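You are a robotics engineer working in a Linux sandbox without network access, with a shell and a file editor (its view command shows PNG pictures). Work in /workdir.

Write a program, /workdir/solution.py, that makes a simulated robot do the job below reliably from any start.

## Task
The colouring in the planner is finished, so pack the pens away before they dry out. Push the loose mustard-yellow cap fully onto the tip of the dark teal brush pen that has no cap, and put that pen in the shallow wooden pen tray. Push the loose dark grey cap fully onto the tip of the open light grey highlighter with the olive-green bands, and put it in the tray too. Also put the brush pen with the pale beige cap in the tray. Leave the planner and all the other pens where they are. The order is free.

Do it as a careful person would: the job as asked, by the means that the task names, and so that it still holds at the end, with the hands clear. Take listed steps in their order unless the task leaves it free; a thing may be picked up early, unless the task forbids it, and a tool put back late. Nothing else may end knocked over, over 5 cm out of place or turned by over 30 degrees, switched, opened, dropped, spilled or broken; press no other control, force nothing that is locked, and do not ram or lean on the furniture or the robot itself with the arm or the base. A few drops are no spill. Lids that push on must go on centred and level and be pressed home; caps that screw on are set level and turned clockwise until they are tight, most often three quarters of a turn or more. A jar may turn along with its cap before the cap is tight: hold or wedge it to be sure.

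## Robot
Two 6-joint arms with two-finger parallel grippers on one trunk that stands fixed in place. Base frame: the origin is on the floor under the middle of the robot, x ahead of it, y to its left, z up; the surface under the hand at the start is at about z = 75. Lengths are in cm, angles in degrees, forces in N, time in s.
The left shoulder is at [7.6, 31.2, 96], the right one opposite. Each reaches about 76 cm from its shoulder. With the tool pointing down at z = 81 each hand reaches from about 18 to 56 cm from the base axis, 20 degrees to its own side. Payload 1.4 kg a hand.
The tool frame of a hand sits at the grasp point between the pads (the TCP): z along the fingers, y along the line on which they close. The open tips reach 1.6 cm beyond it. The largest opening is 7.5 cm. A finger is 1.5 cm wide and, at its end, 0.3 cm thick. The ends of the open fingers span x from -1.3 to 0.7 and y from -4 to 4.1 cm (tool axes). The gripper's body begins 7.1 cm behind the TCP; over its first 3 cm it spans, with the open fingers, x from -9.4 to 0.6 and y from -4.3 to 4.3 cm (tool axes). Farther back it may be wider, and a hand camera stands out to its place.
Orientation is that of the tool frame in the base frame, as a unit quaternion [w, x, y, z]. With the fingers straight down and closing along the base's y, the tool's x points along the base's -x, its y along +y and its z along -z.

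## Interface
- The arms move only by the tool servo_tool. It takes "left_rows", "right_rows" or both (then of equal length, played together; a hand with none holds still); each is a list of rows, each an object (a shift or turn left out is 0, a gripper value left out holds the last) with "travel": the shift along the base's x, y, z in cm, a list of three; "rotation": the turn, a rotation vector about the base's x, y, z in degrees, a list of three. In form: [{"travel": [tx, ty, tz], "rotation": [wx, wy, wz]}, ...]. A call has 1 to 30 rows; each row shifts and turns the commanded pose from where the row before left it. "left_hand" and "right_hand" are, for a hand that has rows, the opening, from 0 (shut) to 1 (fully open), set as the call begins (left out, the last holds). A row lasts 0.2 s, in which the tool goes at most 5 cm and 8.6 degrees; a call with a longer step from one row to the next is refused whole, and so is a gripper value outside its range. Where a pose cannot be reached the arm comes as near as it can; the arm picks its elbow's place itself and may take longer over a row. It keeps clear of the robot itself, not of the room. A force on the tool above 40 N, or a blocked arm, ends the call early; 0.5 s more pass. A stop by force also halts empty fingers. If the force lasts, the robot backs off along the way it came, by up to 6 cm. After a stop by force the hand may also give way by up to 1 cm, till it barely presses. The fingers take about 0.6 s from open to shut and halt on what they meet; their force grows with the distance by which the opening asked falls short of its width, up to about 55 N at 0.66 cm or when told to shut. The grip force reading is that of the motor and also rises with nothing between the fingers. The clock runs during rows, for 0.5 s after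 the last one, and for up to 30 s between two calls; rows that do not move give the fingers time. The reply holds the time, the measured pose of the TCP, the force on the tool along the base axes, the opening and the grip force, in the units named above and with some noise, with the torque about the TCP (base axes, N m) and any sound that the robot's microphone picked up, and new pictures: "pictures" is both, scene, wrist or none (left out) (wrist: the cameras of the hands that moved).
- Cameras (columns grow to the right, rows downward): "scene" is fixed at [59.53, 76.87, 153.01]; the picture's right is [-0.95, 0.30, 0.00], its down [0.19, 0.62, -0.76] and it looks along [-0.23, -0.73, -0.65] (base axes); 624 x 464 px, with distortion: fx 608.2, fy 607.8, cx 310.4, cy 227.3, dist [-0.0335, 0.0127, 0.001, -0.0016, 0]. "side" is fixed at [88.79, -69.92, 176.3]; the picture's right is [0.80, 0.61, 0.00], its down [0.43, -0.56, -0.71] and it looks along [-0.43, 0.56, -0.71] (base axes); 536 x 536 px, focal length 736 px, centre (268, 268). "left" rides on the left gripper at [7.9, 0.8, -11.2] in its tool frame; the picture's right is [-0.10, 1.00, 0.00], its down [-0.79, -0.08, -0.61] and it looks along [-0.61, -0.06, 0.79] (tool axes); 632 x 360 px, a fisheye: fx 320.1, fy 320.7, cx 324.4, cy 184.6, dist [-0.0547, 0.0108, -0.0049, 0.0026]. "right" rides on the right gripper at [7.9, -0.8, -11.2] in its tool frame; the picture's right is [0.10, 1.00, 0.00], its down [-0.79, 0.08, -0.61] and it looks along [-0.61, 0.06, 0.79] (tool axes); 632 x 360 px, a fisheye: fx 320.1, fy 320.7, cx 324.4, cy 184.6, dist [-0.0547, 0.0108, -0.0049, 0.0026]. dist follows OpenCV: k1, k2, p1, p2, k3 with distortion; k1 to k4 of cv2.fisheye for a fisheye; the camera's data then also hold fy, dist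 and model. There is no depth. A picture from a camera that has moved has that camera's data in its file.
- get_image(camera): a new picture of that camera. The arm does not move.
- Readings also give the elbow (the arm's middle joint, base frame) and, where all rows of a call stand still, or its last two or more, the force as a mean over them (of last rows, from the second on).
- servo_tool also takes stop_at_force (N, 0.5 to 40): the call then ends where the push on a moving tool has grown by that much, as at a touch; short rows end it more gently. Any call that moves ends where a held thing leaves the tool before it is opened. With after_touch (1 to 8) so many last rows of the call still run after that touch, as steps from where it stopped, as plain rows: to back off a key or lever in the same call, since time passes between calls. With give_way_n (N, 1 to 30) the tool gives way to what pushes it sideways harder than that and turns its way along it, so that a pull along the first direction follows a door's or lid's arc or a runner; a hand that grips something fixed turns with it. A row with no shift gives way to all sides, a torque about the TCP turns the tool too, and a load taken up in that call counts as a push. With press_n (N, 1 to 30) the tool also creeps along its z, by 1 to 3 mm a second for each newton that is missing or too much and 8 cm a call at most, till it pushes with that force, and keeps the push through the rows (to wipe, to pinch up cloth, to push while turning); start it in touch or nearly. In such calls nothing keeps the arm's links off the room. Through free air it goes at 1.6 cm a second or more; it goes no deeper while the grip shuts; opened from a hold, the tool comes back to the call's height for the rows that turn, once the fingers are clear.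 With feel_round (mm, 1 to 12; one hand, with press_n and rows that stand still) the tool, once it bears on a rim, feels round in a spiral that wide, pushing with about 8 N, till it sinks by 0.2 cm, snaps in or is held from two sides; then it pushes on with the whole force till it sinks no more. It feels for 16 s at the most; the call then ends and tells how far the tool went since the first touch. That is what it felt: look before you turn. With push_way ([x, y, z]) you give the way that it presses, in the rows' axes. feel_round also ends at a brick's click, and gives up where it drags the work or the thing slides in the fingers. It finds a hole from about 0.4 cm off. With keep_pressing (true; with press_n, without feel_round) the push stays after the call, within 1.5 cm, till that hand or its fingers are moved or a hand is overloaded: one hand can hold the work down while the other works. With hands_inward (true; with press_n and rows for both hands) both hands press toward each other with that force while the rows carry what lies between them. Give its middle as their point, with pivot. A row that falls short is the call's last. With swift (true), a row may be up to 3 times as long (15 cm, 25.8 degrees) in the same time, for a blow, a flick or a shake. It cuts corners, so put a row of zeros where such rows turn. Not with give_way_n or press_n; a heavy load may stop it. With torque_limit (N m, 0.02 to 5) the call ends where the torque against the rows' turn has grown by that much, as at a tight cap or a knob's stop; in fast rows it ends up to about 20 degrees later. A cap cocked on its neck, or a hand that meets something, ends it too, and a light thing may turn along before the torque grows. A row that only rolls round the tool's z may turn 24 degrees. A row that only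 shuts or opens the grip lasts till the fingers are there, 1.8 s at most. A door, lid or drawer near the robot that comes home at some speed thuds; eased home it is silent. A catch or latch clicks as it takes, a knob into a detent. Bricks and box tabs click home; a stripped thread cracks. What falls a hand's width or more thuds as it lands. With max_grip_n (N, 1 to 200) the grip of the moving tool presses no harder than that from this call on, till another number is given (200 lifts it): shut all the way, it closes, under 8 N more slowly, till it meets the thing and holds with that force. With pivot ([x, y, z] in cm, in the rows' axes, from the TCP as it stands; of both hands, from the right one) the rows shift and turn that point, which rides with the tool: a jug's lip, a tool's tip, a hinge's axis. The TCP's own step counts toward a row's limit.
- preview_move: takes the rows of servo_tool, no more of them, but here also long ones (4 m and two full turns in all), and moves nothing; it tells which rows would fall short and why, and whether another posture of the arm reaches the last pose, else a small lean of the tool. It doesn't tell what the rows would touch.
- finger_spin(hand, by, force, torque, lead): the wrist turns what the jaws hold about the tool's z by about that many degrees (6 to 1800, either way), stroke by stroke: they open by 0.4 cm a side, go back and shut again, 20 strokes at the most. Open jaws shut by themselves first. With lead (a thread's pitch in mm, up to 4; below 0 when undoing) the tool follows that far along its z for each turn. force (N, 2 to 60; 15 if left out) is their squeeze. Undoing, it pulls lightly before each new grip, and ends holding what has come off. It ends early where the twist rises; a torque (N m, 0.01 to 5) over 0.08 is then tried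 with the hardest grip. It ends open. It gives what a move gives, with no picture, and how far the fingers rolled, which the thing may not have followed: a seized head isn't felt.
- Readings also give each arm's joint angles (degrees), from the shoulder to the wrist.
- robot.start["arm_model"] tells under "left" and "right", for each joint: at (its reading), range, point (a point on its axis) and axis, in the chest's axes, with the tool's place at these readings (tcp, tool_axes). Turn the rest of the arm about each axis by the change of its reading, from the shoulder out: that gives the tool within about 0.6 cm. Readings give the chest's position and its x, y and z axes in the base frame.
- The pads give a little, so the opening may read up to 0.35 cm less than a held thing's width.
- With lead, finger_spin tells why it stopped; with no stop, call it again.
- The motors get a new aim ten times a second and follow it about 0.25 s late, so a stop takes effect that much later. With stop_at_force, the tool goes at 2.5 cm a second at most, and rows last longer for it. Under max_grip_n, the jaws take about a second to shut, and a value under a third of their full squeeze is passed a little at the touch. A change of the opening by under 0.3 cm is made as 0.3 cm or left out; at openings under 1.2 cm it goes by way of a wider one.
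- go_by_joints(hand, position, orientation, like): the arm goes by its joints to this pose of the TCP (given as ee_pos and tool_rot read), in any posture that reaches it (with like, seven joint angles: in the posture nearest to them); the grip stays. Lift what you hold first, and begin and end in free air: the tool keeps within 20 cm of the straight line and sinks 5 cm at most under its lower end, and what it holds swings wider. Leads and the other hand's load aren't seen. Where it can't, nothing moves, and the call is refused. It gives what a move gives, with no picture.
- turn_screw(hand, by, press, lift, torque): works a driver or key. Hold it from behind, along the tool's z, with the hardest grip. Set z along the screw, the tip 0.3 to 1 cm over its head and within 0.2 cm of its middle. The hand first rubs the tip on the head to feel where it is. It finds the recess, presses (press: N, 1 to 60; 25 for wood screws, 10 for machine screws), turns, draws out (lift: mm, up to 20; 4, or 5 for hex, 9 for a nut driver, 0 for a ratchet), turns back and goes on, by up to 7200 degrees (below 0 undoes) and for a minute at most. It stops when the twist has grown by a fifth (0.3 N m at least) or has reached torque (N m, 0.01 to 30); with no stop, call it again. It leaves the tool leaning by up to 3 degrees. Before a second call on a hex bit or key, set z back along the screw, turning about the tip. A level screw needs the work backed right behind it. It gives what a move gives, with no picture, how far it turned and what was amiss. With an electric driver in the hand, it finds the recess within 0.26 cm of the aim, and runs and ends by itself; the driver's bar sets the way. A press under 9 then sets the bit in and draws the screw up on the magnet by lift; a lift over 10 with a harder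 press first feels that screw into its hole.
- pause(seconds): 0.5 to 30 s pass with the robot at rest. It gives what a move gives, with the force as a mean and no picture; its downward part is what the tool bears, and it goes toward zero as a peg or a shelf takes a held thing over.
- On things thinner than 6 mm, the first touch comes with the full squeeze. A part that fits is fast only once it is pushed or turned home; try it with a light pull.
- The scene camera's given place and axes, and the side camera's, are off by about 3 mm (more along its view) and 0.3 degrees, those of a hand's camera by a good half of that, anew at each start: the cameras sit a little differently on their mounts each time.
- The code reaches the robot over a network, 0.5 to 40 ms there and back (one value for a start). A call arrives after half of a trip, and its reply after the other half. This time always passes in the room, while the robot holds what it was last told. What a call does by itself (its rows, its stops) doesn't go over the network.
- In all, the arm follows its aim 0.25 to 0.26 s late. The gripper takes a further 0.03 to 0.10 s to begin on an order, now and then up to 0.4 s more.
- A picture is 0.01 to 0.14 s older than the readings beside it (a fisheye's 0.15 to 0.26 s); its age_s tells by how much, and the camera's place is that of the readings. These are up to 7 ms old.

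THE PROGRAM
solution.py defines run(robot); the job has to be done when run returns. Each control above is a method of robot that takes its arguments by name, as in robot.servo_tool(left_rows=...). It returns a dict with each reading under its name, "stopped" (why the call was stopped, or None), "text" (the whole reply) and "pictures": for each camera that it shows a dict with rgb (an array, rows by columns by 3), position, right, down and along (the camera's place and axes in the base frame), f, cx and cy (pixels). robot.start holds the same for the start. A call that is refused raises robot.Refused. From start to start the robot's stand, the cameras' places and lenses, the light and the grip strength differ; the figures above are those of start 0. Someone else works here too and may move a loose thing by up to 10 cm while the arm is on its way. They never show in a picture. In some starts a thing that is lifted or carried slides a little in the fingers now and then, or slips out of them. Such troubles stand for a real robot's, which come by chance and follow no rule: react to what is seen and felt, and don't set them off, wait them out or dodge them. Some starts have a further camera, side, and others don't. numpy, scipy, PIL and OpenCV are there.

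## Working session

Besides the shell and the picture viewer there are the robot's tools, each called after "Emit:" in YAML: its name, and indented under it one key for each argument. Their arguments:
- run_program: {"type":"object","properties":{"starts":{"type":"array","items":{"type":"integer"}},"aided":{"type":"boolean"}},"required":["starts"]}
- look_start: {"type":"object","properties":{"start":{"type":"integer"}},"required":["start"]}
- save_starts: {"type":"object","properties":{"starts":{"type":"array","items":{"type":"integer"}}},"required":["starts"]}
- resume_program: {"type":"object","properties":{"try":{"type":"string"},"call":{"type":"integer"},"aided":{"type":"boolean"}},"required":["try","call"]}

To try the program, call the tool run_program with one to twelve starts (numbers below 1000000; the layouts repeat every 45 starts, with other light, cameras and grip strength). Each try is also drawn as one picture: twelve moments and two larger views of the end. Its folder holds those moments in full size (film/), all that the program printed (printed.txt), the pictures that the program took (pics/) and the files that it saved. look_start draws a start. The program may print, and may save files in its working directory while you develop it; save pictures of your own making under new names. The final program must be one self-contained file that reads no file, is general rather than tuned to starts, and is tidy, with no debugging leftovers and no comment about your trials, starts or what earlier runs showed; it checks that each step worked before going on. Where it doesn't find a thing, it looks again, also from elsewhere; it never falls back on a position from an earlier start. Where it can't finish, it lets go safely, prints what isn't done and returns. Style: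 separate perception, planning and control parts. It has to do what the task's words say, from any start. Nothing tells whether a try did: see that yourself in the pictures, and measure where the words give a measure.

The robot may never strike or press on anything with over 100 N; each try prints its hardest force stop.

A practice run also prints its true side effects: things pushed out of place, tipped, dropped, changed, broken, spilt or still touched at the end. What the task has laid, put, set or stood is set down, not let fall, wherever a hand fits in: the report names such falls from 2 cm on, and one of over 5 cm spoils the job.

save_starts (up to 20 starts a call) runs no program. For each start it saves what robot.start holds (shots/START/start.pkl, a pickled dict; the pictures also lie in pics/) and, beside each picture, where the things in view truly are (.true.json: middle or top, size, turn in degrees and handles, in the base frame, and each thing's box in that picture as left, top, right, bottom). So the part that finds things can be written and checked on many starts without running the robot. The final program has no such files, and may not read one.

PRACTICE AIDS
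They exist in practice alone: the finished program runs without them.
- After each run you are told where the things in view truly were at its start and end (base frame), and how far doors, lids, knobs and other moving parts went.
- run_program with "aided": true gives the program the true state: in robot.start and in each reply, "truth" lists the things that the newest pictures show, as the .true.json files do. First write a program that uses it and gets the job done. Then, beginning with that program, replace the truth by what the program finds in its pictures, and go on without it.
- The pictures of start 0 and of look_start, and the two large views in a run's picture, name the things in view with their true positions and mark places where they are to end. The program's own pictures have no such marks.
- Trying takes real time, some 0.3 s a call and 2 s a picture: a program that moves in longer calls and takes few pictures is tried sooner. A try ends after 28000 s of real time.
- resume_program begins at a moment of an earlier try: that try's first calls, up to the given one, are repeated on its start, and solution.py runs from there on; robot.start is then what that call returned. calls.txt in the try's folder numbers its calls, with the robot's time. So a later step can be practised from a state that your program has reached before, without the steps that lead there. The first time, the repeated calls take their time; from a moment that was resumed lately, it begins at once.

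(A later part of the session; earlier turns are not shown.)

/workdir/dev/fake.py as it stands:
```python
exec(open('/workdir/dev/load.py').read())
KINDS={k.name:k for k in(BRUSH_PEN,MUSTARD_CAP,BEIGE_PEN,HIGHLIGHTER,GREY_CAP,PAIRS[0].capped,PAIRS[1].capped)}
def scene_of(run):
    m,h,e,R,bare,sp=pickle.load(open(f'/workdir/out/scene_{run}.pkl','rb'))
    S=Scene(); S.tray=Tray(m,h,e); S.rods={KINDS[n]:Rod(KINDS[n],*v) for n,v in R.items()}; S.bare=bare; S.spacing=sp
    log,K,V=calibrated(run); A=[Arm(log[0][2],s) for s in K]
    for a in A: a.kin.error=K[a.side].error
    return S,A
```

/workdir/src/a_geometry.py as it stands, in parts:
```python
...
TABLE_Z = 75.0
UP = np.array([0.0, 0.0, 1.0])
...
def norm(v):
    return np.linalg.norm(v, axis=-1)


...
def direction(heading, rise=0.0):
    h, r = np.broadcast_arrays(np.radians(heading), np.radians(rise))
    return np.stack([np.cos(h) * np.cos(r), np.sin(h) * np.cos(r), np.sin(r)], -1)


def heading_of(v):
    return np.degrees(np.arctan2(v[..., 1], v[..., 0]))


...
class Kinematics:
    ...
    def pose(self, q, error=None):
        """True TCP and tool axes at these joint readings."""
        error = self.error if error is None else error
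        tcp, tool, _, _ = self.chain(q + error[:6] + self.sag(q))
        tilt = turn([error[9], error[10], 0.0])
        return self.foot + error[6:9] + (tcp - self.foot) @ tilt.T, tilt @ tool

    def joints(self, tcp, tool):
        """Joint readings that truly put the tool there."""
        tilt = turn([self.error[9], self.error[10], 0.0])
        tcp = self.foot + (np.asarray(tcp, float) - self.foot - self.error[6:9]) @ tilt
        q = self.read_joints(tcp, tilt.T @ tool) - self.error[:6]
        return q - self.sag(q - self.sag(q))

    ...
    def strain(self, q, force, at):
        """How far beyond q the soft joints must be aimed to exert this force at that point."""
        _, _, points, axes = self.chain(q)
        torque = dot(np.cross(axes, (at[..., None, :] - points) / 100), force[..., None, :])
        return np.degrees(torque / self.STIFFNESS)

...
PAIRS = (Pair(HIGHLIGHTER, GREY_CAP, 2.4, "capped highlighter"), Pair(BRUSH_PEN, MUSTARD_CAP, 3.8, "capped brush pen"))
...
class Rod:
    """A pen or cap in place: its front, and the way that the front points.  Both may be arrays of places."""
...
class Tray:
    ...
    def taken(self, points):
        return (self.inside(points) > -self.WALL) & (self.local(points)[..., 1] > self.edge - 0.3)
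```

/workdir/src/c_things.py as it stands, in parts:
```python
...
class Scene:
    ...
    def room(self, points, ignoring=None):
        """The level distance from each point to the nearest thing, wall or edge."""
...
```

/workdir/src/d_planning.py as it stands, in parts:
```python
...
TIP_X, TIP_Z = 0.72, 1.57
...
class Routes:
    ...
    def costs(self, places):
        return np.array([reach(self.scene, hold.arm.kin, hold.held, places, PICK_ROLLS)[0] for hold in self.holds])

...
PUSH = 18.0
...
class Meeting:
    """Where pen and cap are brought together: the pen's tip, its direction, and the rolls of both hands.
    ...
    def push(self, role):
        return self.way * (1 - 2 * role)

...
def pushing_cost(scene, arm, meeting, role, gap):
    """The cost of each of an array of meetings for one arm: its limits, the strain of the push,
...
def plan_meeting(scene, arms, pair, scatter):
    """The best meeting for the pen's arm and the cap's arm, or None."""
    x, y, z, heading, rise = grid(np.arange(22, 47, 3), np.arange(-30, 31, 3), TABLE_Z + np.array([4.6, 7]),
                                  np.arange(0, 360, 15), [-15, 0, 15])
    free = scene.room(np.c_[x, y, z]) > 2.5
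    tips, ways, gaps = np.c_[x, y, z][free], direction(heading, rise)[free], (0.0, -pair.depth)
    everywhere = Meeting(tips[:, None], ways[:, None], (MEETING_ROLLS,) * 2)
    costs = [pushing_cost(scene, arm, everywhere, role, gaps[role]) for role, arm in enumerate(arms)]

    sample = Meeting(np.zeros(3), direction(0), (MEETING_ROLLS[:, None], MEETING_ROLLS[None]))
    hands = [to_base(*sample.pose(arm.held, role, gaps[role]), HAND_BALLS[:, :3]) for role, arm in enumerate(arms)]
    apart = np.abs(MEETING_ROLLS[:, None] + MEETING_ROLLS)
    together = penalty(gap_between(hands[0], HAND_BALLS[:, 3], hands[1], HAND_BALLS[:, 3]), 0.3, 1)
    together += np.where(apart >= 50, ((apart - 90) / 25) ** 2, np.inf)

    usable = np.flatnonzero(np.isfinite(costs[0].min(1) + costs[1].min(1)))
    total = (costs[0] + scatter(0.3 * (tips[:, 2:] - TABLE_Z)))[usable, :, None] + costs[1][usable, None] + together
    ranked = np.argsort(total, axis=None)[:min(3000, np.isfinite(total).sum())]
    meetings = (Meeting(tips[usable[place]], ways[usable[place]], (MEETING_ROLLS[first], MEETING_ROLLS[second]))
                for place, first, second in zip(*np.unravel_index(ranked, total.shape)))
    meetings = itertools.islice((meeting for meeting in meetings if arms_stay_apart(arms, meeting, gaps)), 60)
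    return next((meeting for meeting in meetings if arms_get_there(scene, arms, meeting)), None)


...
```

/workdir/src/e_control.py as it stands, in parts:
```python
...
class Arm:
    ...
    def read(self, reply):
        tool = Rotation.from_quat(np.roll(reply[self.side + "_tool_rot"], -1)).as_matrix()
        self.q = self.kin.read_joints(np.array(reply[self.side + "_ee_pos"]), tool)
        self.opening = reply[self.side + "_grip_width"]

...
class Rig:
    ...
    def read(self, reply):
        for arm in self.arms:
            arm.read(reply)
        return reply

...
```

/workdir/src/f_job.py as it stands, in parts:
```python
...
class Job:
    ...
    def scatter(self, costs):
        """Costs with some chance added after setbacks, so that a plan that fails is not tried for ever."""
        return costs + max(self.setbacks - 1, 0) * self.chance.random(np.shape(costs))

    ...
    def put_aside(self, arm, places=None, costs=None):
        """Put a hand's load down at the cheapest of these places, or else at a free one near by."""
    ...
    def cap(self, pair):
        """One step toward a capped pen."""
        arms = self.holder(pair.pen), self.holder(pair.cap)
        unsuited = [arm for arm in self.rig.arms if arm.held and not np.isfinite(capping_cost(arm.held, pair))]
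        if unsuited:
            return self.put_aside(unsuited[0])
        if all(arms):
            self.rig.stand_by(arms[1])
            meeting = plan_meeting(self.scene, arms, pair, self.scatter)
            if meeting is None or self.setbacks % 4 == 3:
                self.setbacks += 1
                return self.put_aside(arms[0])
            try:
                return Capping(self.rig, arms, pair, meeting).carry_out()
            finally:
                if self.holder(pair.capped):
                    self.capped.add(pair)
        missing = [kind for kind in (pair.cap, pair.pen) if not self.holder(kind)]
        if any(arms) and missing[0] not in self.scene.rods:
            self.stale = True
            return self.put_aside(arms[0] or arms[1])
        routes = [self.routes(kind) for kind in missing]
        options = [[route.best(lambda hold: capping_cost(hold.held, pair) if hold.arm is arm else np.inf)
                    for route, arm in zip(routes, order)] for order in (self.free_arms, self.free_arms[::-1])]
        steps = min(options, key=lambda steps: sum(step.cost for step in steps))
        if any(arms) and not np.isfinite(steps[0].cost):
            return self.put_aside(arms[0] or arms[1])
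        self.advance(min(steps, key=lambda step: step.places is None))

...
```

```bash
cd /workdir; cat src/b_camera.py; cat dev/t42.py
```

```text
# ======================================================================
# Perception: pictures and calibration
# ======================================================================

FINGER_HULLS = (
    np.array([[0.75, 0, 1.6], [-0.7, 0, 1.6], [0.75, 0.25, 1.5], [0.8, 0.65, -1.4], [-2.8, 0, -1.4], [0.8, 0, -1.4]]),
    np.array([[0.8, 0, -1.4], [0.8, 0.65, -1.4], [-2.8, 0, -1.4], [1.0, 2.3, -5.4], [0.9, 2.4, -7.1], [-5.5, 0, -7.1],
              [0.9, 0, -7.1]]),
)
PALM_HULL = np.array([[x, y, z] for x, z in ((0.8, -6.3), (0.8, -10.0)) for y in np.linspace(-4.6, 4.6, 7)])


class View:
    """A hand camera's picture, placed by the calibrated arm.  `tints` holds each pixel's blueness, greenness
    and lightness as logarithms relative to the table's wood; `clear` marks the pixels that show no robot."""

    def __init__(self, picture, kin, q, opening):
        self.rgb, self.kin, self.q, self.opening = picture["rgb"], kin, q, opening
        self.lens = np.array([[picture["f"], 0, picture["cx"]], [0, picture.get("fy", picture["f"]), picture["cy"]],
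                              [0, 0, 1.0]])
        self.dist = np.array(picture["dist"], float)
        tcp, tool, _, _ = kin.chain(q)
        axes = Rotation.from_matrix(np.array([picture["right"], picture["down"], picture["along"]]).T).as_matrix()
        self.mount = tool.T @ (np.array(picture["position"]) - tcp), tool.T @ axes
        self.place()
        rows, columns = np.indices(self.rgb.shape[:2])
        self.clear = (np.hypot(columns - picture["cx"], rows - picture["cy"]) < 0.97 * picture["f"]).astype(np.uint8)
        self.hide_fingers(self.tcp, self.tool, opening, 4)
        self.hide(self.tcp + PALM_HULL @ self.tool.T, 8)

        level = np.log(cv2.GaussianBlur(self.rgb.astype(np.float32), (0, 0), 0.7) + 12)
        tints = np.dstack([level[..., 2] - level[..., 0], level[..., 1] - level[..., 0], level[..., 1]])
        shown = tints[self.clear > 0]
        self.tints = tints - np.median(shown[shown[:, 0] < np.percentile(shown[:, 0], 15) + 0.2], 0)

    def pose_with(self, error):
        tcp, tool = self.kin.pose(self.q, error)
        return tcp + tool @ (self.mount[0] + error[11:14]), tool @ self.mount[1]

    def place(self):
        self.tcp, self.tool = self.kin.pose(self.q)
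        self.eye, self.axes = self.pose_with(self.kin.error)

    def hide(self, points, margin):
        """Mark the outline of these points as showing nothing of the table."""
        hull = cv2.convexHull(np.round(self.project(points)).astype(np.int32))
        cv2.fillConvexPoly(self.clear, hull, 0)
        cv2.polylines(self.clear, [hull], True, 0, 2 * margin)

    def hide_fingers(self, tcp, tool, opening, margin):
        for sign in (-1, 1):
            for hull in FINGER_HULLS:
                self.hide(tcp + ((hull + [0, opening / 2, 0]) * [1, sign, 1]) @ tool.T, margin)

    def hide_balls(self, centres, radii):
        ring = direction(np.arange(0, 360, 30))
        for centre, radius in zip(centres, radii):
            if angle_between(centre - self.eye, self.axes[:, 2]) < 75:
                self.hide(centre + radius * ring @ hand_axes(centre - self.eye)[:, [1, 2, 0]].T, 1)

    def project(self, points):
        local = (points - self.eye) @ self.axes
        radius = np.hypot(local[..., 0], local[..., 1]) + 1e-9
        angle = np.minimum(np.arctan2(radius, local[..., 2]), 1.5)
        scale = angle * np.polyval(np.r_[self.dist[::-1], 1], angle * angle) / radius
        return local[..., :2] * scale[..., None] * np.diag(self.lens)[:2] + self.lens[:2, 2]

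    def sample(self, image, pixels):
        """Values of a picture-sized array at any array of pixel places."""
        count = pixels.size // 2
        places = np.resize(pixels.astype(np.float32), (count // 1024 + 1, 1024, 2))
        values = cv2.remap(image, places, None, cv2.INTER_LINEAR)
        return values.reshape((-1,) + image.shape[2:])[:count].reshape(pixels.shape[:-1] + image.shape[2:])

    def sees(self, pixels):
        return self.sample(self.clear * np.uint8(255), pixels) == 255

    def coarseness(self, points):
        """Roughly the cm that a pixel spans on a level surface at these points."""
        ray = points - self.eye
        return norm(ray) / self.lens[0, 0] * np.sqrt(norm(ray) / np.abs(ray[..., 2]))


class Plan:
    """A raster over the table: rows run along x, columns along y."""

    def __init__(self, step, low=(12.0, -52.0), high=(80.0, 52.0)):
        self.step, self.low = step, np.array(low)
        self.xy = np.stack(np.meshgrid(*[np.arange(a, b, step) for a, b in zip(low, high)], indexing="ij"), -1)
        self.shape = self.xy.shape[:2]

    def points(self, z):
        return np.dstack([self.xy, np.full(self.shape, z)])

    def lookup(self, raster, points):
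        cell = np.clip(np.round((points[..., :2] - self.low) / self.step).astype(int), 0, np.array(self.shape) - 1)
        return raster[cell[..., 0], cell[..., 1]]


PATCH = 14


def grain(view, plan):
    """The view laid onto the table with only its fine texture left, and how coarse it is at each whole patch."""
    points = plan.points(TABLE_Z)
    pixels = view.project(points)
    grey = view.sample(cv2.GaussianBlur(np.log(view.rgb.mean(2, dtype=np.float32) + 10), (0, 0), 0.7), pixels)
    texture = cv2.GaussianBlur(grey, (0, 0), 0.9) - cv2.GaussianBlur(grey, (0, 0), 5)
    whole = cv2.erode(view.sees(pixels).astype(np.uint8), np.ones((2 * PATCH + 5,) * 2)) > 0
    return texture, np.where(whole, view.coarseness(points), np.inf)


def match_patch(patch, texture, cell, reach):
    """Shift in cells at which the patch recurs near `cell`, and how sharply, or None."""
    span = PATCH + reach
    score = cv2.matchTemplate(texture[cell[0] - span:cell[0] + span + 1, cell[1] - span:cell[1] + span + 1], patch,
                              cv2.TM_CCOEFF_NORMED)
    i, j = np.unravel_index(score.argmax(), score.shape)
    if score[i, j] < 0.55 or min(i, j) == 0 or max(i, j) == 2 * reach:
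        return None
    s = score[i - 1:i + 2, j - 1:j + 2].astype(float)
    mixed = (s[2, 0] + s[0, 2] - s[2, 2] - s[0, 0]) / 4
    bend = np.array([[2 * s[1, 1] - s[0, 1] - s[2, 1], mixed], [mixed, 2 * s[1, 1] - s[1, 0] - s[1, 2]]])
    if np.linalg.eigvalsh(bend)[0] < 1e-3:
        return None
    fine = np.linalg.solve(bend, [(s[2, 1] - s[0, 1]) / 2, (s[1, 2] - s[1, 0]) / 2])
    return np.array([i, j]) - reach + np.clip(fine, -1, 1), bend


def match_views(views, step, reach):
    """Places on the table that two views share: both views' numbers and rays, and a weight for their gap."""
    plan = Plan(step)
    textures, coarse = zip(*[grain(view, plan) for view in views])
    coarse, span, matches = np.array(coarse), PATCH + reach, []
    for cell in np.transpose(grid(*[np.arange(span, n - span, 2.1 / step) for n in plan.shape])).astype(int):
        here = coarse[:, cell[0], cell[1]]
        first, *others = np.argsort(here)[:6]
        patch = textures[first][cell[0] - PATCH:cell[0] + PATCH + 1, cell[1] - PATCH:cell[1] + PATCH + 1]
        point = np.r_[plan.xy[cell[0], cell[1]], TABLE_Z]
        for other in others:
            found = match_patch(patch, textures[other], cell, reach) if here[other] < 0.22 else None
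            if found is None:
                continue
            pair = (views[first], point), (views[other], point + np.r_[found[0] * step, 0])
            rays = [unit(at - view.eye) for view, at in pair]
            parallax = (rays[0] / rays[0][2] - rays[1] / rays[1][2])[:2]
            height = 0.03 if patch.std() < 0.035 else 1.0
            spread = (step / 3) ** 2 * (0.04 * np.linalg.inv(found[1]) + np.eye(2))
            weight = np.linalg.cholesky(np.linalg.inv(spread + height**2 * np.outer(parallax, parallax))).T
            matches.append(([first, other], [ray @ view.axes for ray, (view, _) in zip(rays, pair)], weight))
    return [np.array(column) for column in zip(*matches)]


ERROR_SPREAD = np.array([1, 0.35, 0.35, 3, 3, 3.5, 2, 2, 0.3, 0.18, 0.18, 0.14, 0.12, 0.14])
PLAY_SPREAD = np.array([0.12, 0.12, 0.15, 0.07, 0.1, 0.06])


def adjust(views, step, reach, tolerance):
    """Refit the arms' errors, and a little play for each view, so that the views agree about the table.
    Gives the number of places on which they do."""
    matches = match_views(views, step, reach)
    if not matches:
        return 0
    numbers, rays, weights = matches
    kins = list(dict.fromkeys(view.kin for view in views))
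    spread = np.r_[np.tile(ERROR_SPREAD, len(kins)), np.tile(PLAY_SPREAD, len(views))]
    usual = np.r_[np.tile(Kinematics.USUAL_ERROR, len(kins)), np.zeros(6 * len(views))]
    state = np.r_[np.concatenate([kin.error for kin in kins]), np.zeros(6 * len(views))]
    size = len(ERROR_SPREAD)
    for _ in range(8):
        change = np.zeros((len(views), 6, len(state)))
        for n, view in enumerate(views):
            own, play = kins.index(view.kin) * size, len(kins) * size + 6 * n
            view.kin.error = state[own:own + size].copy()
            view.place()
            for k, nudge in enumerate(0.01 * np.eye(size)):
                eye, axes = view.pose_with(view.kin.error + nudge)
                change[n, :, own + k] = np.r_[turn_vector(axes @ view.axes.T), eye - view.eye] / 0.01
            change[n, :, play:play + 6] = np.eye(6)
            view.axes, view.eye = turn(state[play:play + 3]) @ view.axes, view.eye + state[play + 3:play + 6]
        eyes = np.array([view.eye for view in views])[numbers]
        ways = apply(np.array([view.axes for view in views])[numbers], rays)
        ways *= ((TABLE_Z - eyes[..., 2]) / ways[..., 2])[..., None]
        gaps = apply(weights, ((eyes + ways)[:, 0] - (eyes + ways)[:, 1])[:, :2])
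        flatten = (np.eye(3) - (ways / ways[..., 2:])[..., None] * UP)[..., :2, :]
        swing = np.radians(np.cross(ways[..., None, :], np.eye(3)))
        slopes = weights[:, None] @ np.concatenate([flatten @ swing, flatten], -1)
        trust = 0.5 / np.hypot(1, norm(gaps) / tolerance)
        slope = (slopes[:, 0] @ change[numbers[:, 0]] - slopes[:, 1] @ change[numbers[:, 1]]) * trust[:, None, None]
        slope = slope.reshape(-1, len(state))
        state -= np.linalg.solve(slope.T @ slope + np.diag(spread**-2),
                                 slope.T @ (gaps * trust[:, None]).ravel() + (state - usual) / spread**2)
    return int((norm(gaps) < 1.5).sum())


def calibrate(views):
    """Find both arms' errors from views of the table; each arm's first three must be alike in attitude."""
    kins = list(dict.fromkeys(view.kin for view in views))
    for kin in kins:
        adjust([view for view in views if view.kin is kin][:3], 0.25, 10, 4)
    for view in views:
        view.place()
    adjust(views, 0.25, 14, 3)
    adjust(views, 0.15, 6, 1.5)
    agreed = adjust(views, 0.15, 3, 1)
    drift = np.mean([view.tcp - view.kin.chain(view.q)[0] for view in views], 0) * [1, 1, 0]
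    for kin in kins:
        kin.error[6:9] -= drift
    for view in views:
        view.tcp, view.eye = view.tcp - drift, view.eye - drift
    return agreed
exec(open('/workdir/dev/fake.py').read())
S,A=scene_of(sys.argv[1]); pair=PAIRS[int(sys.argv[2])]
for k in (pair.pen,pair.cap): S.rods.pop(k,None)
def hold(kind,lean,up=False):
    way=direction(0,lean)
    if up: return Rod(kind,0.8*UP+(kind.length-0.55)*way,way)
    depth=TIP_Z+(TIP_X*abs(way[2])-kind.radius)/way[0]; return Rod(kind,depth*UP+kind.grip*way,way)
caps=[(50,1),(60,1),(0,0)] if pair is PAIRS[0] else [(l,0) for l in(-24,0,12)]
for arms in (A,A[::-1]):
  for pl in (-24,0,12):
    for cl,up in caps:
        arms[0].held=hold(pair.pen,pl); arms[1].held=hold(pair.cap,cl,up); t=time.time()
        m=plan_meeting(S,arms,pair,lambda c:c)
        if m is None: print(arms[0].side,pl,cl,None); continue
        out=[]
        for r,a in enumerate(arms):
            g=-pair.depth*r; tcp,tool=m.pose(a.held,r,g); q=a.kin.joints(tcp,tool); st=a.kin.strain(q,PUSH*m.push(r),m.tip)
            out+=[f"| c {pushing_cost(S,a,Meeting(m.tip[None],m.way[None],m.rolls),r,g)[0]:.1f} lag {norm(a.kin.pose(q+st)[0]-tcp):.1f} st {np.abs(st).max():.0f} q0 {q[0]:.0f}"]
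        print(arms[0].side,pl,cl,m.tip,heading_of(m.way).round(),m.way[2].round(2),np.array(m.rolls),*out,f'{time.time()-t:.0f}s',flush=True)
```

```bash
cd /workdir; cat dev/fake.py; cat > dev/t44.py <<'E'
exec(open('/workdir/dev/fake.py').read())
S,A=scene_of(sys.argv[1]); pair=PAIRS[1]
for k in (pair.pen,pair.cap): S.rods.pop(k,None)
def hold(kind,lean):
    way=direction(0,lean)
    depth=TIP_Z+(TIP_X*abs(way[2])-kind.radius)/way[0]; return Rod(kind,depth*UP+kind.grip*way,way)
for arms in (A,A[::-1]):
  for pl in (-24,-12,0,12):
    for cl in (-24,-12,0,12):
        arms[0].held=hold(pair.pen,pl); arms[1].held=hold(pair.cap,cl); t=time.time()
        m=plan_meeting(S,arms,pair,lambda c:c)
        if m is None: print(arms[0].side,pl,cl,None); continue
        out=[];tot=0
        for r,a in enumerate(arms):
            g=-pair.depth*r; tcp,tool=m.pose(a.held,r,g); q=a.kin.joints(tcp,tool); st=a.kin.strain(q,PUSH*m.push(r),m.tip)
            c=pushing_cost(S,a,Meeting(m.tip[None],m.way[None],m.rolls),r,g)[0]; tot+=c
            out+=[f"| c {c:.1f} lag {norm(a.kin.pose(q+st)[0]-tcp):.1f} st {np.abs(st).max():.0f} q0 {q[0]:.0f}"]
        print(arms[0].side,pl,cl,f'{tot:.1f}',m.tip,heading_of(m.way).round(),m.way[2].round(2),np.array(m.rolls),*out,f'{time.time()-t:.0f}s',flush=True)
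E
(python3 dev/t44.py 010_start5 > out/m5.txt &) ; python3 dev/t44.py 010_start6 > out/m6.txt; sleep 5; cat out/m5.txt; echo; cat out/m6.txt | cut -c1-60
```

```text
exec(open('/workdir/dev/load.py').read())
KINDS={k.name:k for k in(BRUSH_PEN,MUSTARD_CAP,BEIGE_PEN,HIGHLIGHTER,GREY_CAP,PAIRS[0].capped,PAIRS[1].capped)}
def scene_of(run):
    m,h,e,R,bare,sp=pickle.load(open(f'/workdir/out/scene_{run}.pkl','rb'))
    S=Scene(); S.tray=Tray(m,h,e); S.rods={KINDS[n]:Rod(KINDS[n],*v) for n,v in R.items()}; S.bare=bare; S.spacing=sp
    log,K,V=calibrated(run); A=[Arm(log[0][2],s) for s in K]
    for a in A: a.kin.error=K[a.side].error
    return S,A
left -24 -24 10.9 [28. 18. 82.] 45.0 0.0 [-10. -70.] | c 4.8 lag 7.9 st 17 q0 28 | c 6.1 lag 8.4 st 14 q0 48 2s
left -24 -12 11.1 [28. 15. 82.] 45.0 0.0 [-10. -60.] | c 5.4 lag 7.5 st 18 q0 35 | c 5.7 lag 7.8 st 16 q0 47 2s
left -24 0 11.2 [ 31. -21.  82.] 135.0 0.0 [60. 10.] | c 5.1 lag 8.6 st 15 q0 47 | c 6.1 lag 7.8 st 17 q0 29 2s
left -24 12 9.4 [ 37. -12.  82.] 135.0 0.0 [60. 10.] | c 4.4 lag 6.8 st 16 q0 36 | c 5.1 lag 7.5 st 17 q0 45 2s
left -12 -24 10.4 [31. 21. 82.] 45.0 0.0 [-10. -70.] | c 5.0 lag 8.2 st 18 q0 28 | c 5.4 lag 8.2 st 14 q0 48 2s
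left -12 -12 11.0 [28.  15.  79.6] 45.0 0.0 [  0. -60.] | c 4.9 lag 7.2 st 19 q0 44 | c 6.1 lag 8.1 st 16 q0 47 2s
left -12 0 10.6 [ 31. -12.  82.] 135.0 0.0 [60.  0.] | c 5.1 lag 6.6 st 17 q0 40 | c 5.5 lag 7.3 st 18 q0 46 2s
left -12 12 12.2 [ 37.  -12.   79.6] 150.0 0.0 [60. 10.] | c 6.5 lag 8.2 st 16 q0 35 | c 5.6 lag 8.3 st 16 q0 43 2s
left 0 -24 8.5 [28. 18. 82.] 45.0 -0.26 [-10. -60.] | c 4.0 lag 6.7 st 18 q0 36 | c 4.6 lag 7.5 st 14 q0 49 2s
left 0 -12 9.6 [28. 15. 82.] 30.0 -0.26 [-10. -60.] | c 5.0 lag 7.7 st 17 q0 39 | c 4.6 lag 8.0 st 13 q0 46 2s
left 0 0 12.4 [ 31. -12.  82.] 150.0 0.0 [60.  0.] | c 6.3 lag 7.2 st 17 q0 38 | c 6.1 lag 8.0 st 17 q0 45 3s
left 0 12 10.8 [ 31. -12.  82.] 150.0 0.0 [60.  0.] | c 6.3 lag 7.2 st 17 q0 38 | c 4.5 lag 6.9 st 17 q0 52 2s
left 12 -24 7.7 [34. 15. 82.] 45.0 0.0 [-10. -60.] | c 3.4 lag 7.0 st 17 q0 51 | c 4.2 lag 8.1 st 15 q0 42 2s
left 12 -12 8.3 [28. 15. 82.] 30.0 -0.26 [-10. -60.] | c 3.7 lag 6.4 st 17 q0 48 | c 4.6 lag 8.0 st 13 q0 46 2s
left 12 0 10.3 [28. 12. 82.] 15.0 -0.26 [-10. -50.] | c 5.2 lag 7.7 st 16 q0 50 | c 5.1 lag 8.4 st 14 q0 45 2s
left 12 12 10.2 [31. 12. 82.] 15.0 0.0 [  0. -60.] | c 5.0 lag 7.5 st 16 q0 57 | c 5.2 lag 8.0 st 14 q0 41 2s
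right -24 -24 13.8 [ 28. -12.  82.] -45.0 -0.26 [20. 60.] | c 9.4 lag 7.3 st 18 q0 32 | c 4.5 lag 7.2 st 16 q0 42 4s
right -24 -12 11.0 [ 28. -12.  82.] -45.0 0.0 [10. 60.] | c 6.1 lag 7.3 st 19 q0 44 | c 4.9 lag 7.5 st 17 q0 42 5s
right -24 0 8.4 [34. 18. 82.] -135.0 0.0 [-60. -10.] | c 3.8 lag 7.9 st 15 q0 44 | c 4.6 lag 8.3 st 17 q0 29 3s
right -24 12 6.9 [37. 15. 82.] -135.0 0.0 [-60. -10.] | c 3.5 lag 7.2 st 16 q0 40 | c 3.4 lag 7.5 st 17 q0 37 3s
right -12 -24 12.1 [ 28. -12.  82.] -45.0 -0.26 [20. 60.] | c 7.6 lag 7.3 st 19 q0 41 | c 4.5 lag 7.2 st 16 q0 42 2s
right -12 -12 11.4 [28.  18.  79.6] -135.0 0.0 [-60. -10.] | c 4.9 lag 7.8 st 17 q0 49 | c 6.5 lag 8.4 st 18 q0 27 2s
right -12 0 11.6 [31. 15. 82.] -135.0 0.0 [-60. -20.] | c 4.8 lag 6.8 st 17 q0 44 | c 6.8 lag 7.4 st 18 q0 37 3s
right -12 12 9.7 [37. 12. 82.] -150.0 0.0 [-60.   0.] | c 4.1 lag 8.1 st 16 q0 36 | c 5.6 lag 8.4 st 16 q0 41 3s
right 0 -24 10.0 [ 28. -12.  82.] -45.0 -0.26 [10. 60.] | c 5.5 lag 7.4 st 18 q0 50 | c 4.5 lag 7.2 st 16 q0 42 2s
right 0 -12 10.7 [ 28. -12.  82.] -30.0 -0.26 [10. 60.] | c 5.2 lag 7.1 st 18 q0 48 | c 5.5 lag 7.8 st 14 q0 41 2s
right 0 0 9.7 [28. 12. 82.] -150.0 0.0 [-60.   0.] | c 5.2 lag 7.8 st 16 q0 43 | c 4.5 lag 7.7 st 18 q0 46 2s
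right 0 12 8.7 [31. 15. 82.] -150.0 0.0 [-60.   0.] | c 4.3 lag 7.6 st 16 q0 43 | c 4.4 lag 7.3 st 16 q0 45 2s
right 12 -24 9.8 [ 34. -12.  82.] -30.0 -0.26 [10. 60.] | c 5.3 lag 7.0 st 16 q0 47 | c 4.5 lag 8.3 st 14 q0 37 2s
right 12 -12 9.9 [ 28. -12.  82.] -30.0 -0.26 [10. 60.] | c 4.3 lag 6.4 st 17 q0 57 | c 5.5 lag 7.8 st 14 q0 41 2s
right 12 0 11.9 [ 28. -12.  82.] -15.0 -0.26 [20. 50.] | c 6.0 lag 7.1 st 16 q0 52 | c 5.9 lag 8.6 st 15 q0 42 2s
right 12 12 11.2 [28. 12. 82.] -165.0 0.0 [-60.   0.] | c 5.5 lag 8.0 st 14 q0 41 | c 5.7 lag 8.1 st 16 q0 53 2s

left -24 -24 16.4 [31. 18. 82.] 45.0 0.0 [-20. -60.] | c 10.
left -24 -12 11.4 [ 31. -15.  82.] 135.0 0.0 [60. 20.] | c 4
left -24 0 10.0 [ 34. -15.  82.] 135.0 0.0 [60. 20.] | c 4.2
left -24 12 8.7 [ 37. -15.  82.] 135.0 0.0 [60. 20.] | c 3.8
left -12 -24 13.3 [31. 18. 82.] 45.0 0.0 [-10. -60.] | c 7.2
left -12 -12 12.1 [28. -9. 82.] 135.0 0.0 [60. 10.] | c 5.5 
left -12 0 11.8 [31. -9. 82.] 150.0 0.0 [60. 10.] | c 6.8 la
left -12 12 10.6 [34. -6. 82.] 150.0 0.0 [60.  0.] | c 4.2 l
left 0 -24 12.3 [31. 18. 82.] 45.0 0.0 [-10. -60.] | c 6.2 l
left 0 -12 12.6 [28.  -9.  79.6] 150.0 0.0 [60. 10.] | c 5.2
left 0 0 10.6 [28. -9. 82.] 150.0 0.0 [60. 10.] | c 6.0 lag 
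left 0 12 10.0 [34. -6. 82.] 150.0 0.0 [60.  0.] | c 3.7 lag
left 12 -24 11.0 [34. 18. 82.] 30.0 -0.26 [  0. -70.] | c 5.
left 12 -12 10.2 [28. 18. 82.] 30.0 -0.26 [  0. -60.] | c 4.
left 12 0 10.8 [25. -6. 82.] 165.0 0.0 [60.  0.] | c 4.7 lag
left 12 12 9.4 [28. -6. 82.] 165.0 0.0 [60.  0.] | c 3.9 lag
right -24 -24 11.6 [ 31. -15.  82.] -45.0 0.0 [20. 60.] | c 
right -24 -12 11.9 [25. 21. 82.] -120.0 0.0 [-60. -10.] | c 
right -24 0 9.8 [31. 21. 82.] -135.0 0.0 [-60. -10.] | c 5.1
right -24 12 9.9 [34. 18. 82.] -135.0 0.0 [-60. -10.] | c 4.
right -12 -24 11.2 [ 31. -15.  82.] -45.0 0.0 [20. 60.] | c 
right -12 -12 12.2 [28. -9. 82.] -45.0 0.0 [10. 60.] | c 6.6
right -12 0 11.5 [31.  -9.  79.6] -30.0 0.0 [10. 60.] | c 6.
right -12 12 10.0 [28. 18. 82.] -135.0 0.0 [-60.   0.] | c 4
right 0 -24 9.1 [ 28. -15.  82.] -45.0 -0.26 [10. 60.] | c 5
right 0 -12 10.2 [31. -9. 82.] -30.0 -0.26 [10. 60.] | c 5.9
right 0 0 10.6 [28. 18. 82.] -150.0 0.0 [-60.   0.] | c 4.9 
right 0 12 9.3 [28. 18. 82.] -150.0 0.0 [-60.   0.] | c 4.9 
right 12 -24 8.2 [31. -9. 82.] -30.0 -0.26 [10. 60.] | c 3.9
right 12 -12 8.2 [31. -9. 82.] -30.0 -0.26 [10. 60.] | c 3.9
right 12 0 9.4 [28. -9. 82.] -15.0 -0.26 [20. 50.] | c 4.4 l
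right 12 12 11.9 [25. -9. 82.] -15.0 -0.26 [10. 50.] | c 4.6
```

```bash
cd /workdir; python3 - <<'E'
import re
p='src/d_planning.py'; s=open(p).read()
s=s.replace("""    free = scene.room(np.c_[x, y, z]) > 2.5
    tips, ways, gaps = np.c_[x, y, z][free], direction(heading, rise)[free], (0.0, -pair.depth)
""","""    free = ~scene.tray.taken(np.c_[x, y, z])
    tips, ways, gaps = np.c_[x, y, z][free], direction(heading, rise)[free], (0.0, -pair.depth)
    place_cost = scatter(0.3 * (tips[:, 2] - TABLE_Z) + np.maximum(2.5 - scene.room(tips), 0))
""")
s=s.replace("total = (costs[0] + scatter(0.3 * (tips[:, 2:] - TABLE_Z)))[usable, :, None]","total = (costs[0] + place_cost[:, None])[usable, :, None]")
open(p,'w').write(s)
p='src/f_job.py'; s=open(p).read()
s=s.replace("costs + max(self.setbacks - 1, 0) * self.chance","costs + self.setbacks * self.chance")
s=s.replace("""                self.setbacks += 1
                return self.put_aside(arms[0])
""","""                self.setbacks += 1
                return self.put_aside(self.chance.choice(arms))
""")
open(p,'w').write(s)
E
dev/build.sh dev/tail.py; cat dev/load.py; (python3 dev/dry.py 0 1 > out/d0.txt 2>&1 &); python3 dev/dry.py 2 3 > out/d1.txt 2>&1; sleep 10; cat out/d0.txt out/d1.txt
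```

```text
1998 solution.py
import glob,pickle,time,sys,os
for f in sorted(glob.glob('/workdir/src/[a-f]_*.py')): exec(compile(open(f).read(),f,'exec'))
np.set_printoptions(suppress=True,linewidth=200,precision=2)
exec(open('/workdir/dev/mont.py').read().split('if __name__')[0])
def quat_axes(q): return Rotation.from_quat(q,scalar_first=True).as_matrix()
def views_of(run):
    log=pickle.load(open(f'/workdir/runs/{run}/log.pkl','rb')); st=log[0][2]
    K={s:Kinematics(st,s) for s in('left','right')}; V=[]
    for i,(n,k,o) in enumerate(log):
        for s in K:
            if i and s in o.get('pictures',{}):
                v=View(o['pictures'][s],K[s],K[s].read_joints(np.array(o[s+'_ee_pos']),quat_axes(o[s+'_tool_rot'])),o[s+'_grip_width']); v.o=o; v.n=i; V.append(v)
    return log,K,V
def truth(o,name):
    for t in o.get('truth',[]):
        if t['name']==name and 'centre' in t: return t
def calibrated(run,first=(0,1,3),n=11):
    log,K,V=views_of(run); fn=f'/workdir/out/cal_{run}.pkl'
    if os.path.exists(fn):
        E,P=pickle.load(open(fn,'rb'))
        for s in K: K[s].error=E[s]
        for v,p in zip(V,P): v.place(); v.eye,v.axes=p
    else:
        W=[v for i,v in enumerate(V) if i%11!=2]+[V[2],V[13]]; print(calibrate(W))
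        pickle.dump(({s:K[s].error for s in K},[(v.eye,v.axes) for v in V]),open(fn,'wb'))
    return log,K,V
def ortho(v,plan,z):
    px=v.project(plan.points(z)); return (v.sample(v.rgb,px)*np.where(v.sees(px),1,.3)[...,None]).astype(np.uint8)[::-1,::-1,::-1]

def draw_rod(im,v,rod,col=(0,0,255),k=1):
    for a,b,ra,rb,sg in rod.kind.outline:
        s=np.linspace(a,b,6); C=rod.at(s); n=unit(np.cross(C-v.eye,rod.way)); r=np.linspace(ra,rb,6)[:,None]
        for g in(-1,1): cv2.polylines(im,[((v.project(C+g*r*n)+.5)*k*16-8).astype(np.int32)],False,col,1,cv2.LINE_AA,4)
    for s,r,sg,e in rod.kind.steps:
        H=hand_axes(rod.way+1e-6); ring=rod.at(s)+r*direction(np.arange(0,360,20))@H[:,[1,2,0]].T
        cv2.polylines(im,[((v.project(ring)+.5)*k*16-8).astype(np.int32)],True,(255,0,255),1,cv2.LINE_AA,4)
def draw_tray(im,v,tray,k=1):
    for h in(Tray.INNER,Tray.INNER+.5):
        c=np.array([[1,1],[1,-1],[-1,-1],[-1,1],[1,1]])*h; p=np.concatenate([np.linspace(a,b,20) for a,b in zip(c,c[1:])])
        cv2.polylines(im,[((v.project(tray.point(p[:,0],p[:,1],Tray.RIM_Z))+.5)*k*16-8).astype(np.int32)],False,(255,0,0),1,cv2.LINE_AA,4)
== layout 0 seed 0
30 take open highlighter right back 4.3 [1. 0. 0.] at [ 38.54 -22.86  75.59]
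39 put right [38.   -6.   76.05] 180.0
49 take grey cap right back 2.9 [0.64 0.   0.77] at [ 44.64 -30.92  76.85]
58 take open highlighter left back 4.3 [1. 0. 0.] at [37.99 -6.02 76.05]
68 meet left [28. 18. 82.] -75.0 0.26 [-30. -60.] [np.float64(15.0), np.float64(7.0)]
94 put left [37.8  -6.9  76.05] -180.0
105 take mustard cap left back 4.0 [-1. -0. -0.] at [42.63 28.25 75.59]
114 put left [34.   18.   75.61] -20.0
124 take open brush pen left back 12.6 [-0.98 -0.    0.21] at [54.17 21.17 75.55]
133 put left [46.  26.  75.5] 80.0
143 take mustard cap right back 4.0 [1. 0. 0.] at [33.99 18.   75.61]
154 take open brush pen left back 4.9 [1. 0. 0.] at [45.99 26.   75.5 ]
164 meet left [31. -9. 82.] 150.0 0.0 [60.  0.] [np.float64(14.0), np.float64(15.0)]
193 put left [37.8  -4.15 76.  ] -180.0
208 take beige-capped pen left back 13.4 [-0.91 -0.    0.41] at [63.12 15.83 75.61]
217 put left [37.8  -9.66 76.  ] 0.0
All three pens lie capped in the tray.
calls 260 {'plat': (1.14, 223), 'arms': (2.92, 193), 'margin': (3.32, 1), 'low': (-0.66, 151)} cpu 19
== layout 1 seed 0
30 take open highlighter right back 8.7 [1. 0. 0.] at [ 34.04 -27.56  75.63]
39 put right [32.   16.   75.55] 140.0
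49 take grey cap right back 2.9 [0.64 0.   0.77] at [ 40.22 -35.54  76.82]
59 take open highlighter left back 4.3 [1. 0. 0.] at [32.01 15.99 75.55]
69 meet left [31. 21. 82.] -75.0 0.26 [-20. -60.] [np.float64(15.0), np.float64(7.0)]
96 put left [ 33.19 -11.65  76.05] 180.0
107 take mustard cap left back 2.4 [-1. -0. -0.] at [37.63 23.53 75.59]
116 put left [32.   14.   75.61] -20.0
126 take open brush pen left back 12.5 [-1. -0. -0.] at [49.16 16.57 75.55]
135 put left [42.  22.  75.5] 80.0
145 take mustard cap right back 4.0 [1. 0. 0.] at [32.   13.99 75.61]
155 take open brush pen left back 4.9 [1. 0. 0.] at [42.   21.99 75.5 ]
166 meet left [28. -9. 82.] 150.0 0.0 [60. 10.] [np.float64(14.0), np.float64(15.0)]
195 put left [33.19 -8.92 76.  ] 180.0
210 take beige-capped pen left back 8.1 [-0.91 -0.    0.41] at [58.11 11.39 75.58]
219 put left [ 33.19 -14.38  76.  ] -0.0
All three pens lie capped in the tray.
calls 262 {'plat': (0.61, 228), 'arms': (4.92, 184), 'margin': (8.01, 2), 'low': (-0.56, 46)} cpu 22
== layout 2 seed 0
30 take open highlighter right back 8.7 [1. 0. 0.] at [ 28.79 -22.87  75.61]
39 put right [ 28.   -22.    75.55] -140.0
49 take grey cap right back 2.9 [0.64 0.   0.77] at [ 34.86 -30.89  76.81]
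58 take open highlighter left back 4.3 [0.98 0.   0.21] at [ 28.   -22.    75.55]
69 meet left [31. 24. 82.] -75.0 0.26 [-20. -60.] [np.float64(14.0), np.float64(7.0)]
95 put left [28.01 -6.9  76.05] 179.0
106 take mustard cap left back 2.4 [-1. -0. -0.] at [32.96 28.18 75.57]
115 put left [36.   32.   75.61] -80.0
125 take open brush pen left back 4.9 [-1. -0. -0.] at [44.37 21.09 75.54]
134 put left [28.  20.  75.5] -20.0
144 take mustard cap left back 4.0 [1. 0. 0.] at [36.   32.   75.61]
154 take open brush pen right back 4.9 [1. 0. 0.] at [28.  20.  75.5]
165 meet right [31. -9. 82.] -30.0 0.0 [10. 60.] [np.float64(15.0), np.float64(14.0)]
193 put right [28.04 -4.15 76.  ] 179.0
207 take beige-capped pen left back 13.2 [-1. -0. -0.] at [53.39 15.76 75.58]
217 put left [27.98 -9.66 76.  ] -1.0
All three pens lie capped in the tray.
calls 260 {'plat': (0.47, 226), 'arms': (4.97, 192), 'margin': (2.58, 2), 'low': (-0.69, 162)} cpu 21
== layout 3 seed 0
30 take open highlighter right back 6.2 [1. 0. 0.] at [ 33.77 -23.27  75.61]
39 put right [34.   -8.   76.05] 180.0
49 take grey cap right back 2.9 [0.64 0.   0.77] at [ 39.92 -31.31  76.84]
58 take open highlighter left back 4.3 [1. 0. 0.] at [34.01 -8.   76.05]
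68 meet left [34. 24. 82.] -75.0 0.26 [-20. -60.] [np.float64(15.0), np.float64(7.0)]
94 put left [32.97 -7.3  76.05] -180.0
105 take mustard cap left back 4.0 [-1. -0. -0.] at [37.68 27.87 75.6 ]
114 put left [34.   18.   75.61] -20.0
124 take open brush pen left back 12.5 [-1. -0. -0.] at [49.2  20.83 75.57]
133 put left [44.  26.  75.5] -100.0
143 take mustard cap right back 4.0 [1. 0. 0.] at [34.   18.   75.61]
154 take open brush pen left back 4.9 [1. 0. 0.] at [44.  26.  75.5]
164 meet left [31. -9. 82.] 150.0 0.0 [60. 10.] [np.float64(14.0), np.float64(15.0)]
194 put left [32.97 -4.55 76.  ] -180.0
209 take beige-capped pen left back 8.1 [-0.91 -0.    0.41] at [58.22 15.55 75.64]
218 put left [ 32.97 -10.06  76.  ] 0.0
All three pens lie capped in the tray.
calls 261 {'plat': (1.55, 238), 'arms': (4.96, 194), 'margin': (9.68, 1), 'low': (-0.67, 151)} cpu 21
```

```bash
cd /workdir; cat dev/replay.py; ls runs | tail -20; grep -n "PUT" runs/015_start9/notes.txt | head -20
```

```text
exec(open('/workdir/dev/fake.py').read())
class Stub:
    Refused=RuntimeError
    def __init__(s,start): s.start=start
    def servo_tool(s,**k): return s.reply
_cache={}
def load_run(run):
    if run not in _cache:
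        _cache.clear(); d=glob.glob(f'/workdir/runs/{run}*')[0]
        _cache[run]=pickle.load(open(d+'/log.pkl','rb')),pickle.load(open(d+'/states.pkl','rb'))
    return _cache[run]
def job_at(run,n):
    log,states=load_run(run); st=pickle.loads([s for s in states if s[0]<=n][-1][2])
    stub=Stub(log[0][2]); J=Job(stub); stub.reply=log[n][2]; J.rig.read(stub.reply); S=J.scene
    for a,e,aim,h in zip(J.rig.arms,st['err'],st['aim'],st['held']):
        a.kin.error=e; a.aim=aim; a.held=h and Rod(KINDS[h[0]],h[1],h[2])
    if st['tray']: S.tray=Tray(*st['tray'])
    S.rods={KINDS[k]:Rod(KINDS[k],*v) for k,v in st['rods'].items()}
    S.bare=np.unpackbits(st['bare'])[:S.bare.size].reshape(S.bare.shape)>0; S.spacing=ndimage.distance_transform_edt(S.bare)*S.plan.step
    J.capped={p for p,c in zip(PAIRS,st['capped']) if c}
    arms=[a for a in J.rig.arms if a.side in stub.reply.get('pictures',{})]
    J.rig.check_grips=lambda:None
    return J,(J.rig.look(*arms) if arms else [])
def show(v,rods=(),k=1,centre=None,size=None,mask=True):
    im=v.rgb[...,::-1].copy()
    if mask: im[...,2]=np.where(v.clear>0,im[...,2],np.minimum(im[...,2].astype(int)+50,255))
    im=cv2.resize(im,None,fx=k,fy=k,interpolation=cv2.INTER_CUBIC)
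    for r in rods: draw_rod(im,v,r,(0,255,0),k)
    if centre is not None:
        c=(v.project(centre)*k).astype(int); im=np.pad(im,((size[1],size[1]),(size[0],size[0]),(0,0)))
        im=im[c[1]+size[1]//2:c[1]+size[1]*3//2,c[0]+size[0]//2:c[0]+size[0]*3//2]
    return np.ascontiguousarray(im)
010_start0
010_start5
010_start6
010_start7
011_start0
012_start0
013_start0
014_start0
014_start1
014_start2
014_start3
015_start0
015_start1
015_start2
015_start3
015_start8
015_start9
016_start0
016_start1
017_start0
17:[39 t105] PUT right open highlighter mid [32.   16.   75.55] hd 140.0 rise 0.0
133:[142 t304] PUT left capped highlighter mid [ 33.15 -12.04  76.05] hd 180.0 rise -0.0
152:[166 t357] PUT left mustard cap mid [36.   22.   75.61] hd -100.0 rise 0.0
169:[188 t401] PUT left open brush pen mid [28.  20.  75.5] hd -100.0 rise 0.0
253:[262 t552] PUT right capped brush pen mid [28.  20.  75.5] hd -60.0 rise 0.0
270:[288 t608] PUT left capped brush pen mid [33.77 -9.4  76.  ] hd 1.5 rise 0.0
289:[313 t660] PUT right capped brush pen mid [33.77 -9.49 76.  ] hd 1.5 rise 0.0
308:[335 t696] PUT right capped brush pen mid [33.15 -9.39 76.  ] hd -0.0 rise 0.0
328:[358 t740] PUT left beige-capped pen mid [ 33.05 -14.86  76.  ] hd -0.0 rise 0.0
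339:[379 t790] PUT left beige-capped pen mid [ 33.04 -14.78  76.  ] hd 0.4 rise 0.0
346:[397 t840] PUT left beige-capped pen mid [ 33.03 -14.78  76.  ] hd -0.3 rise 0.0
353:[415 t891] PUT left beige-capped pen mid [40.  28.  75.5] hd -80.0 rise 0.0
```

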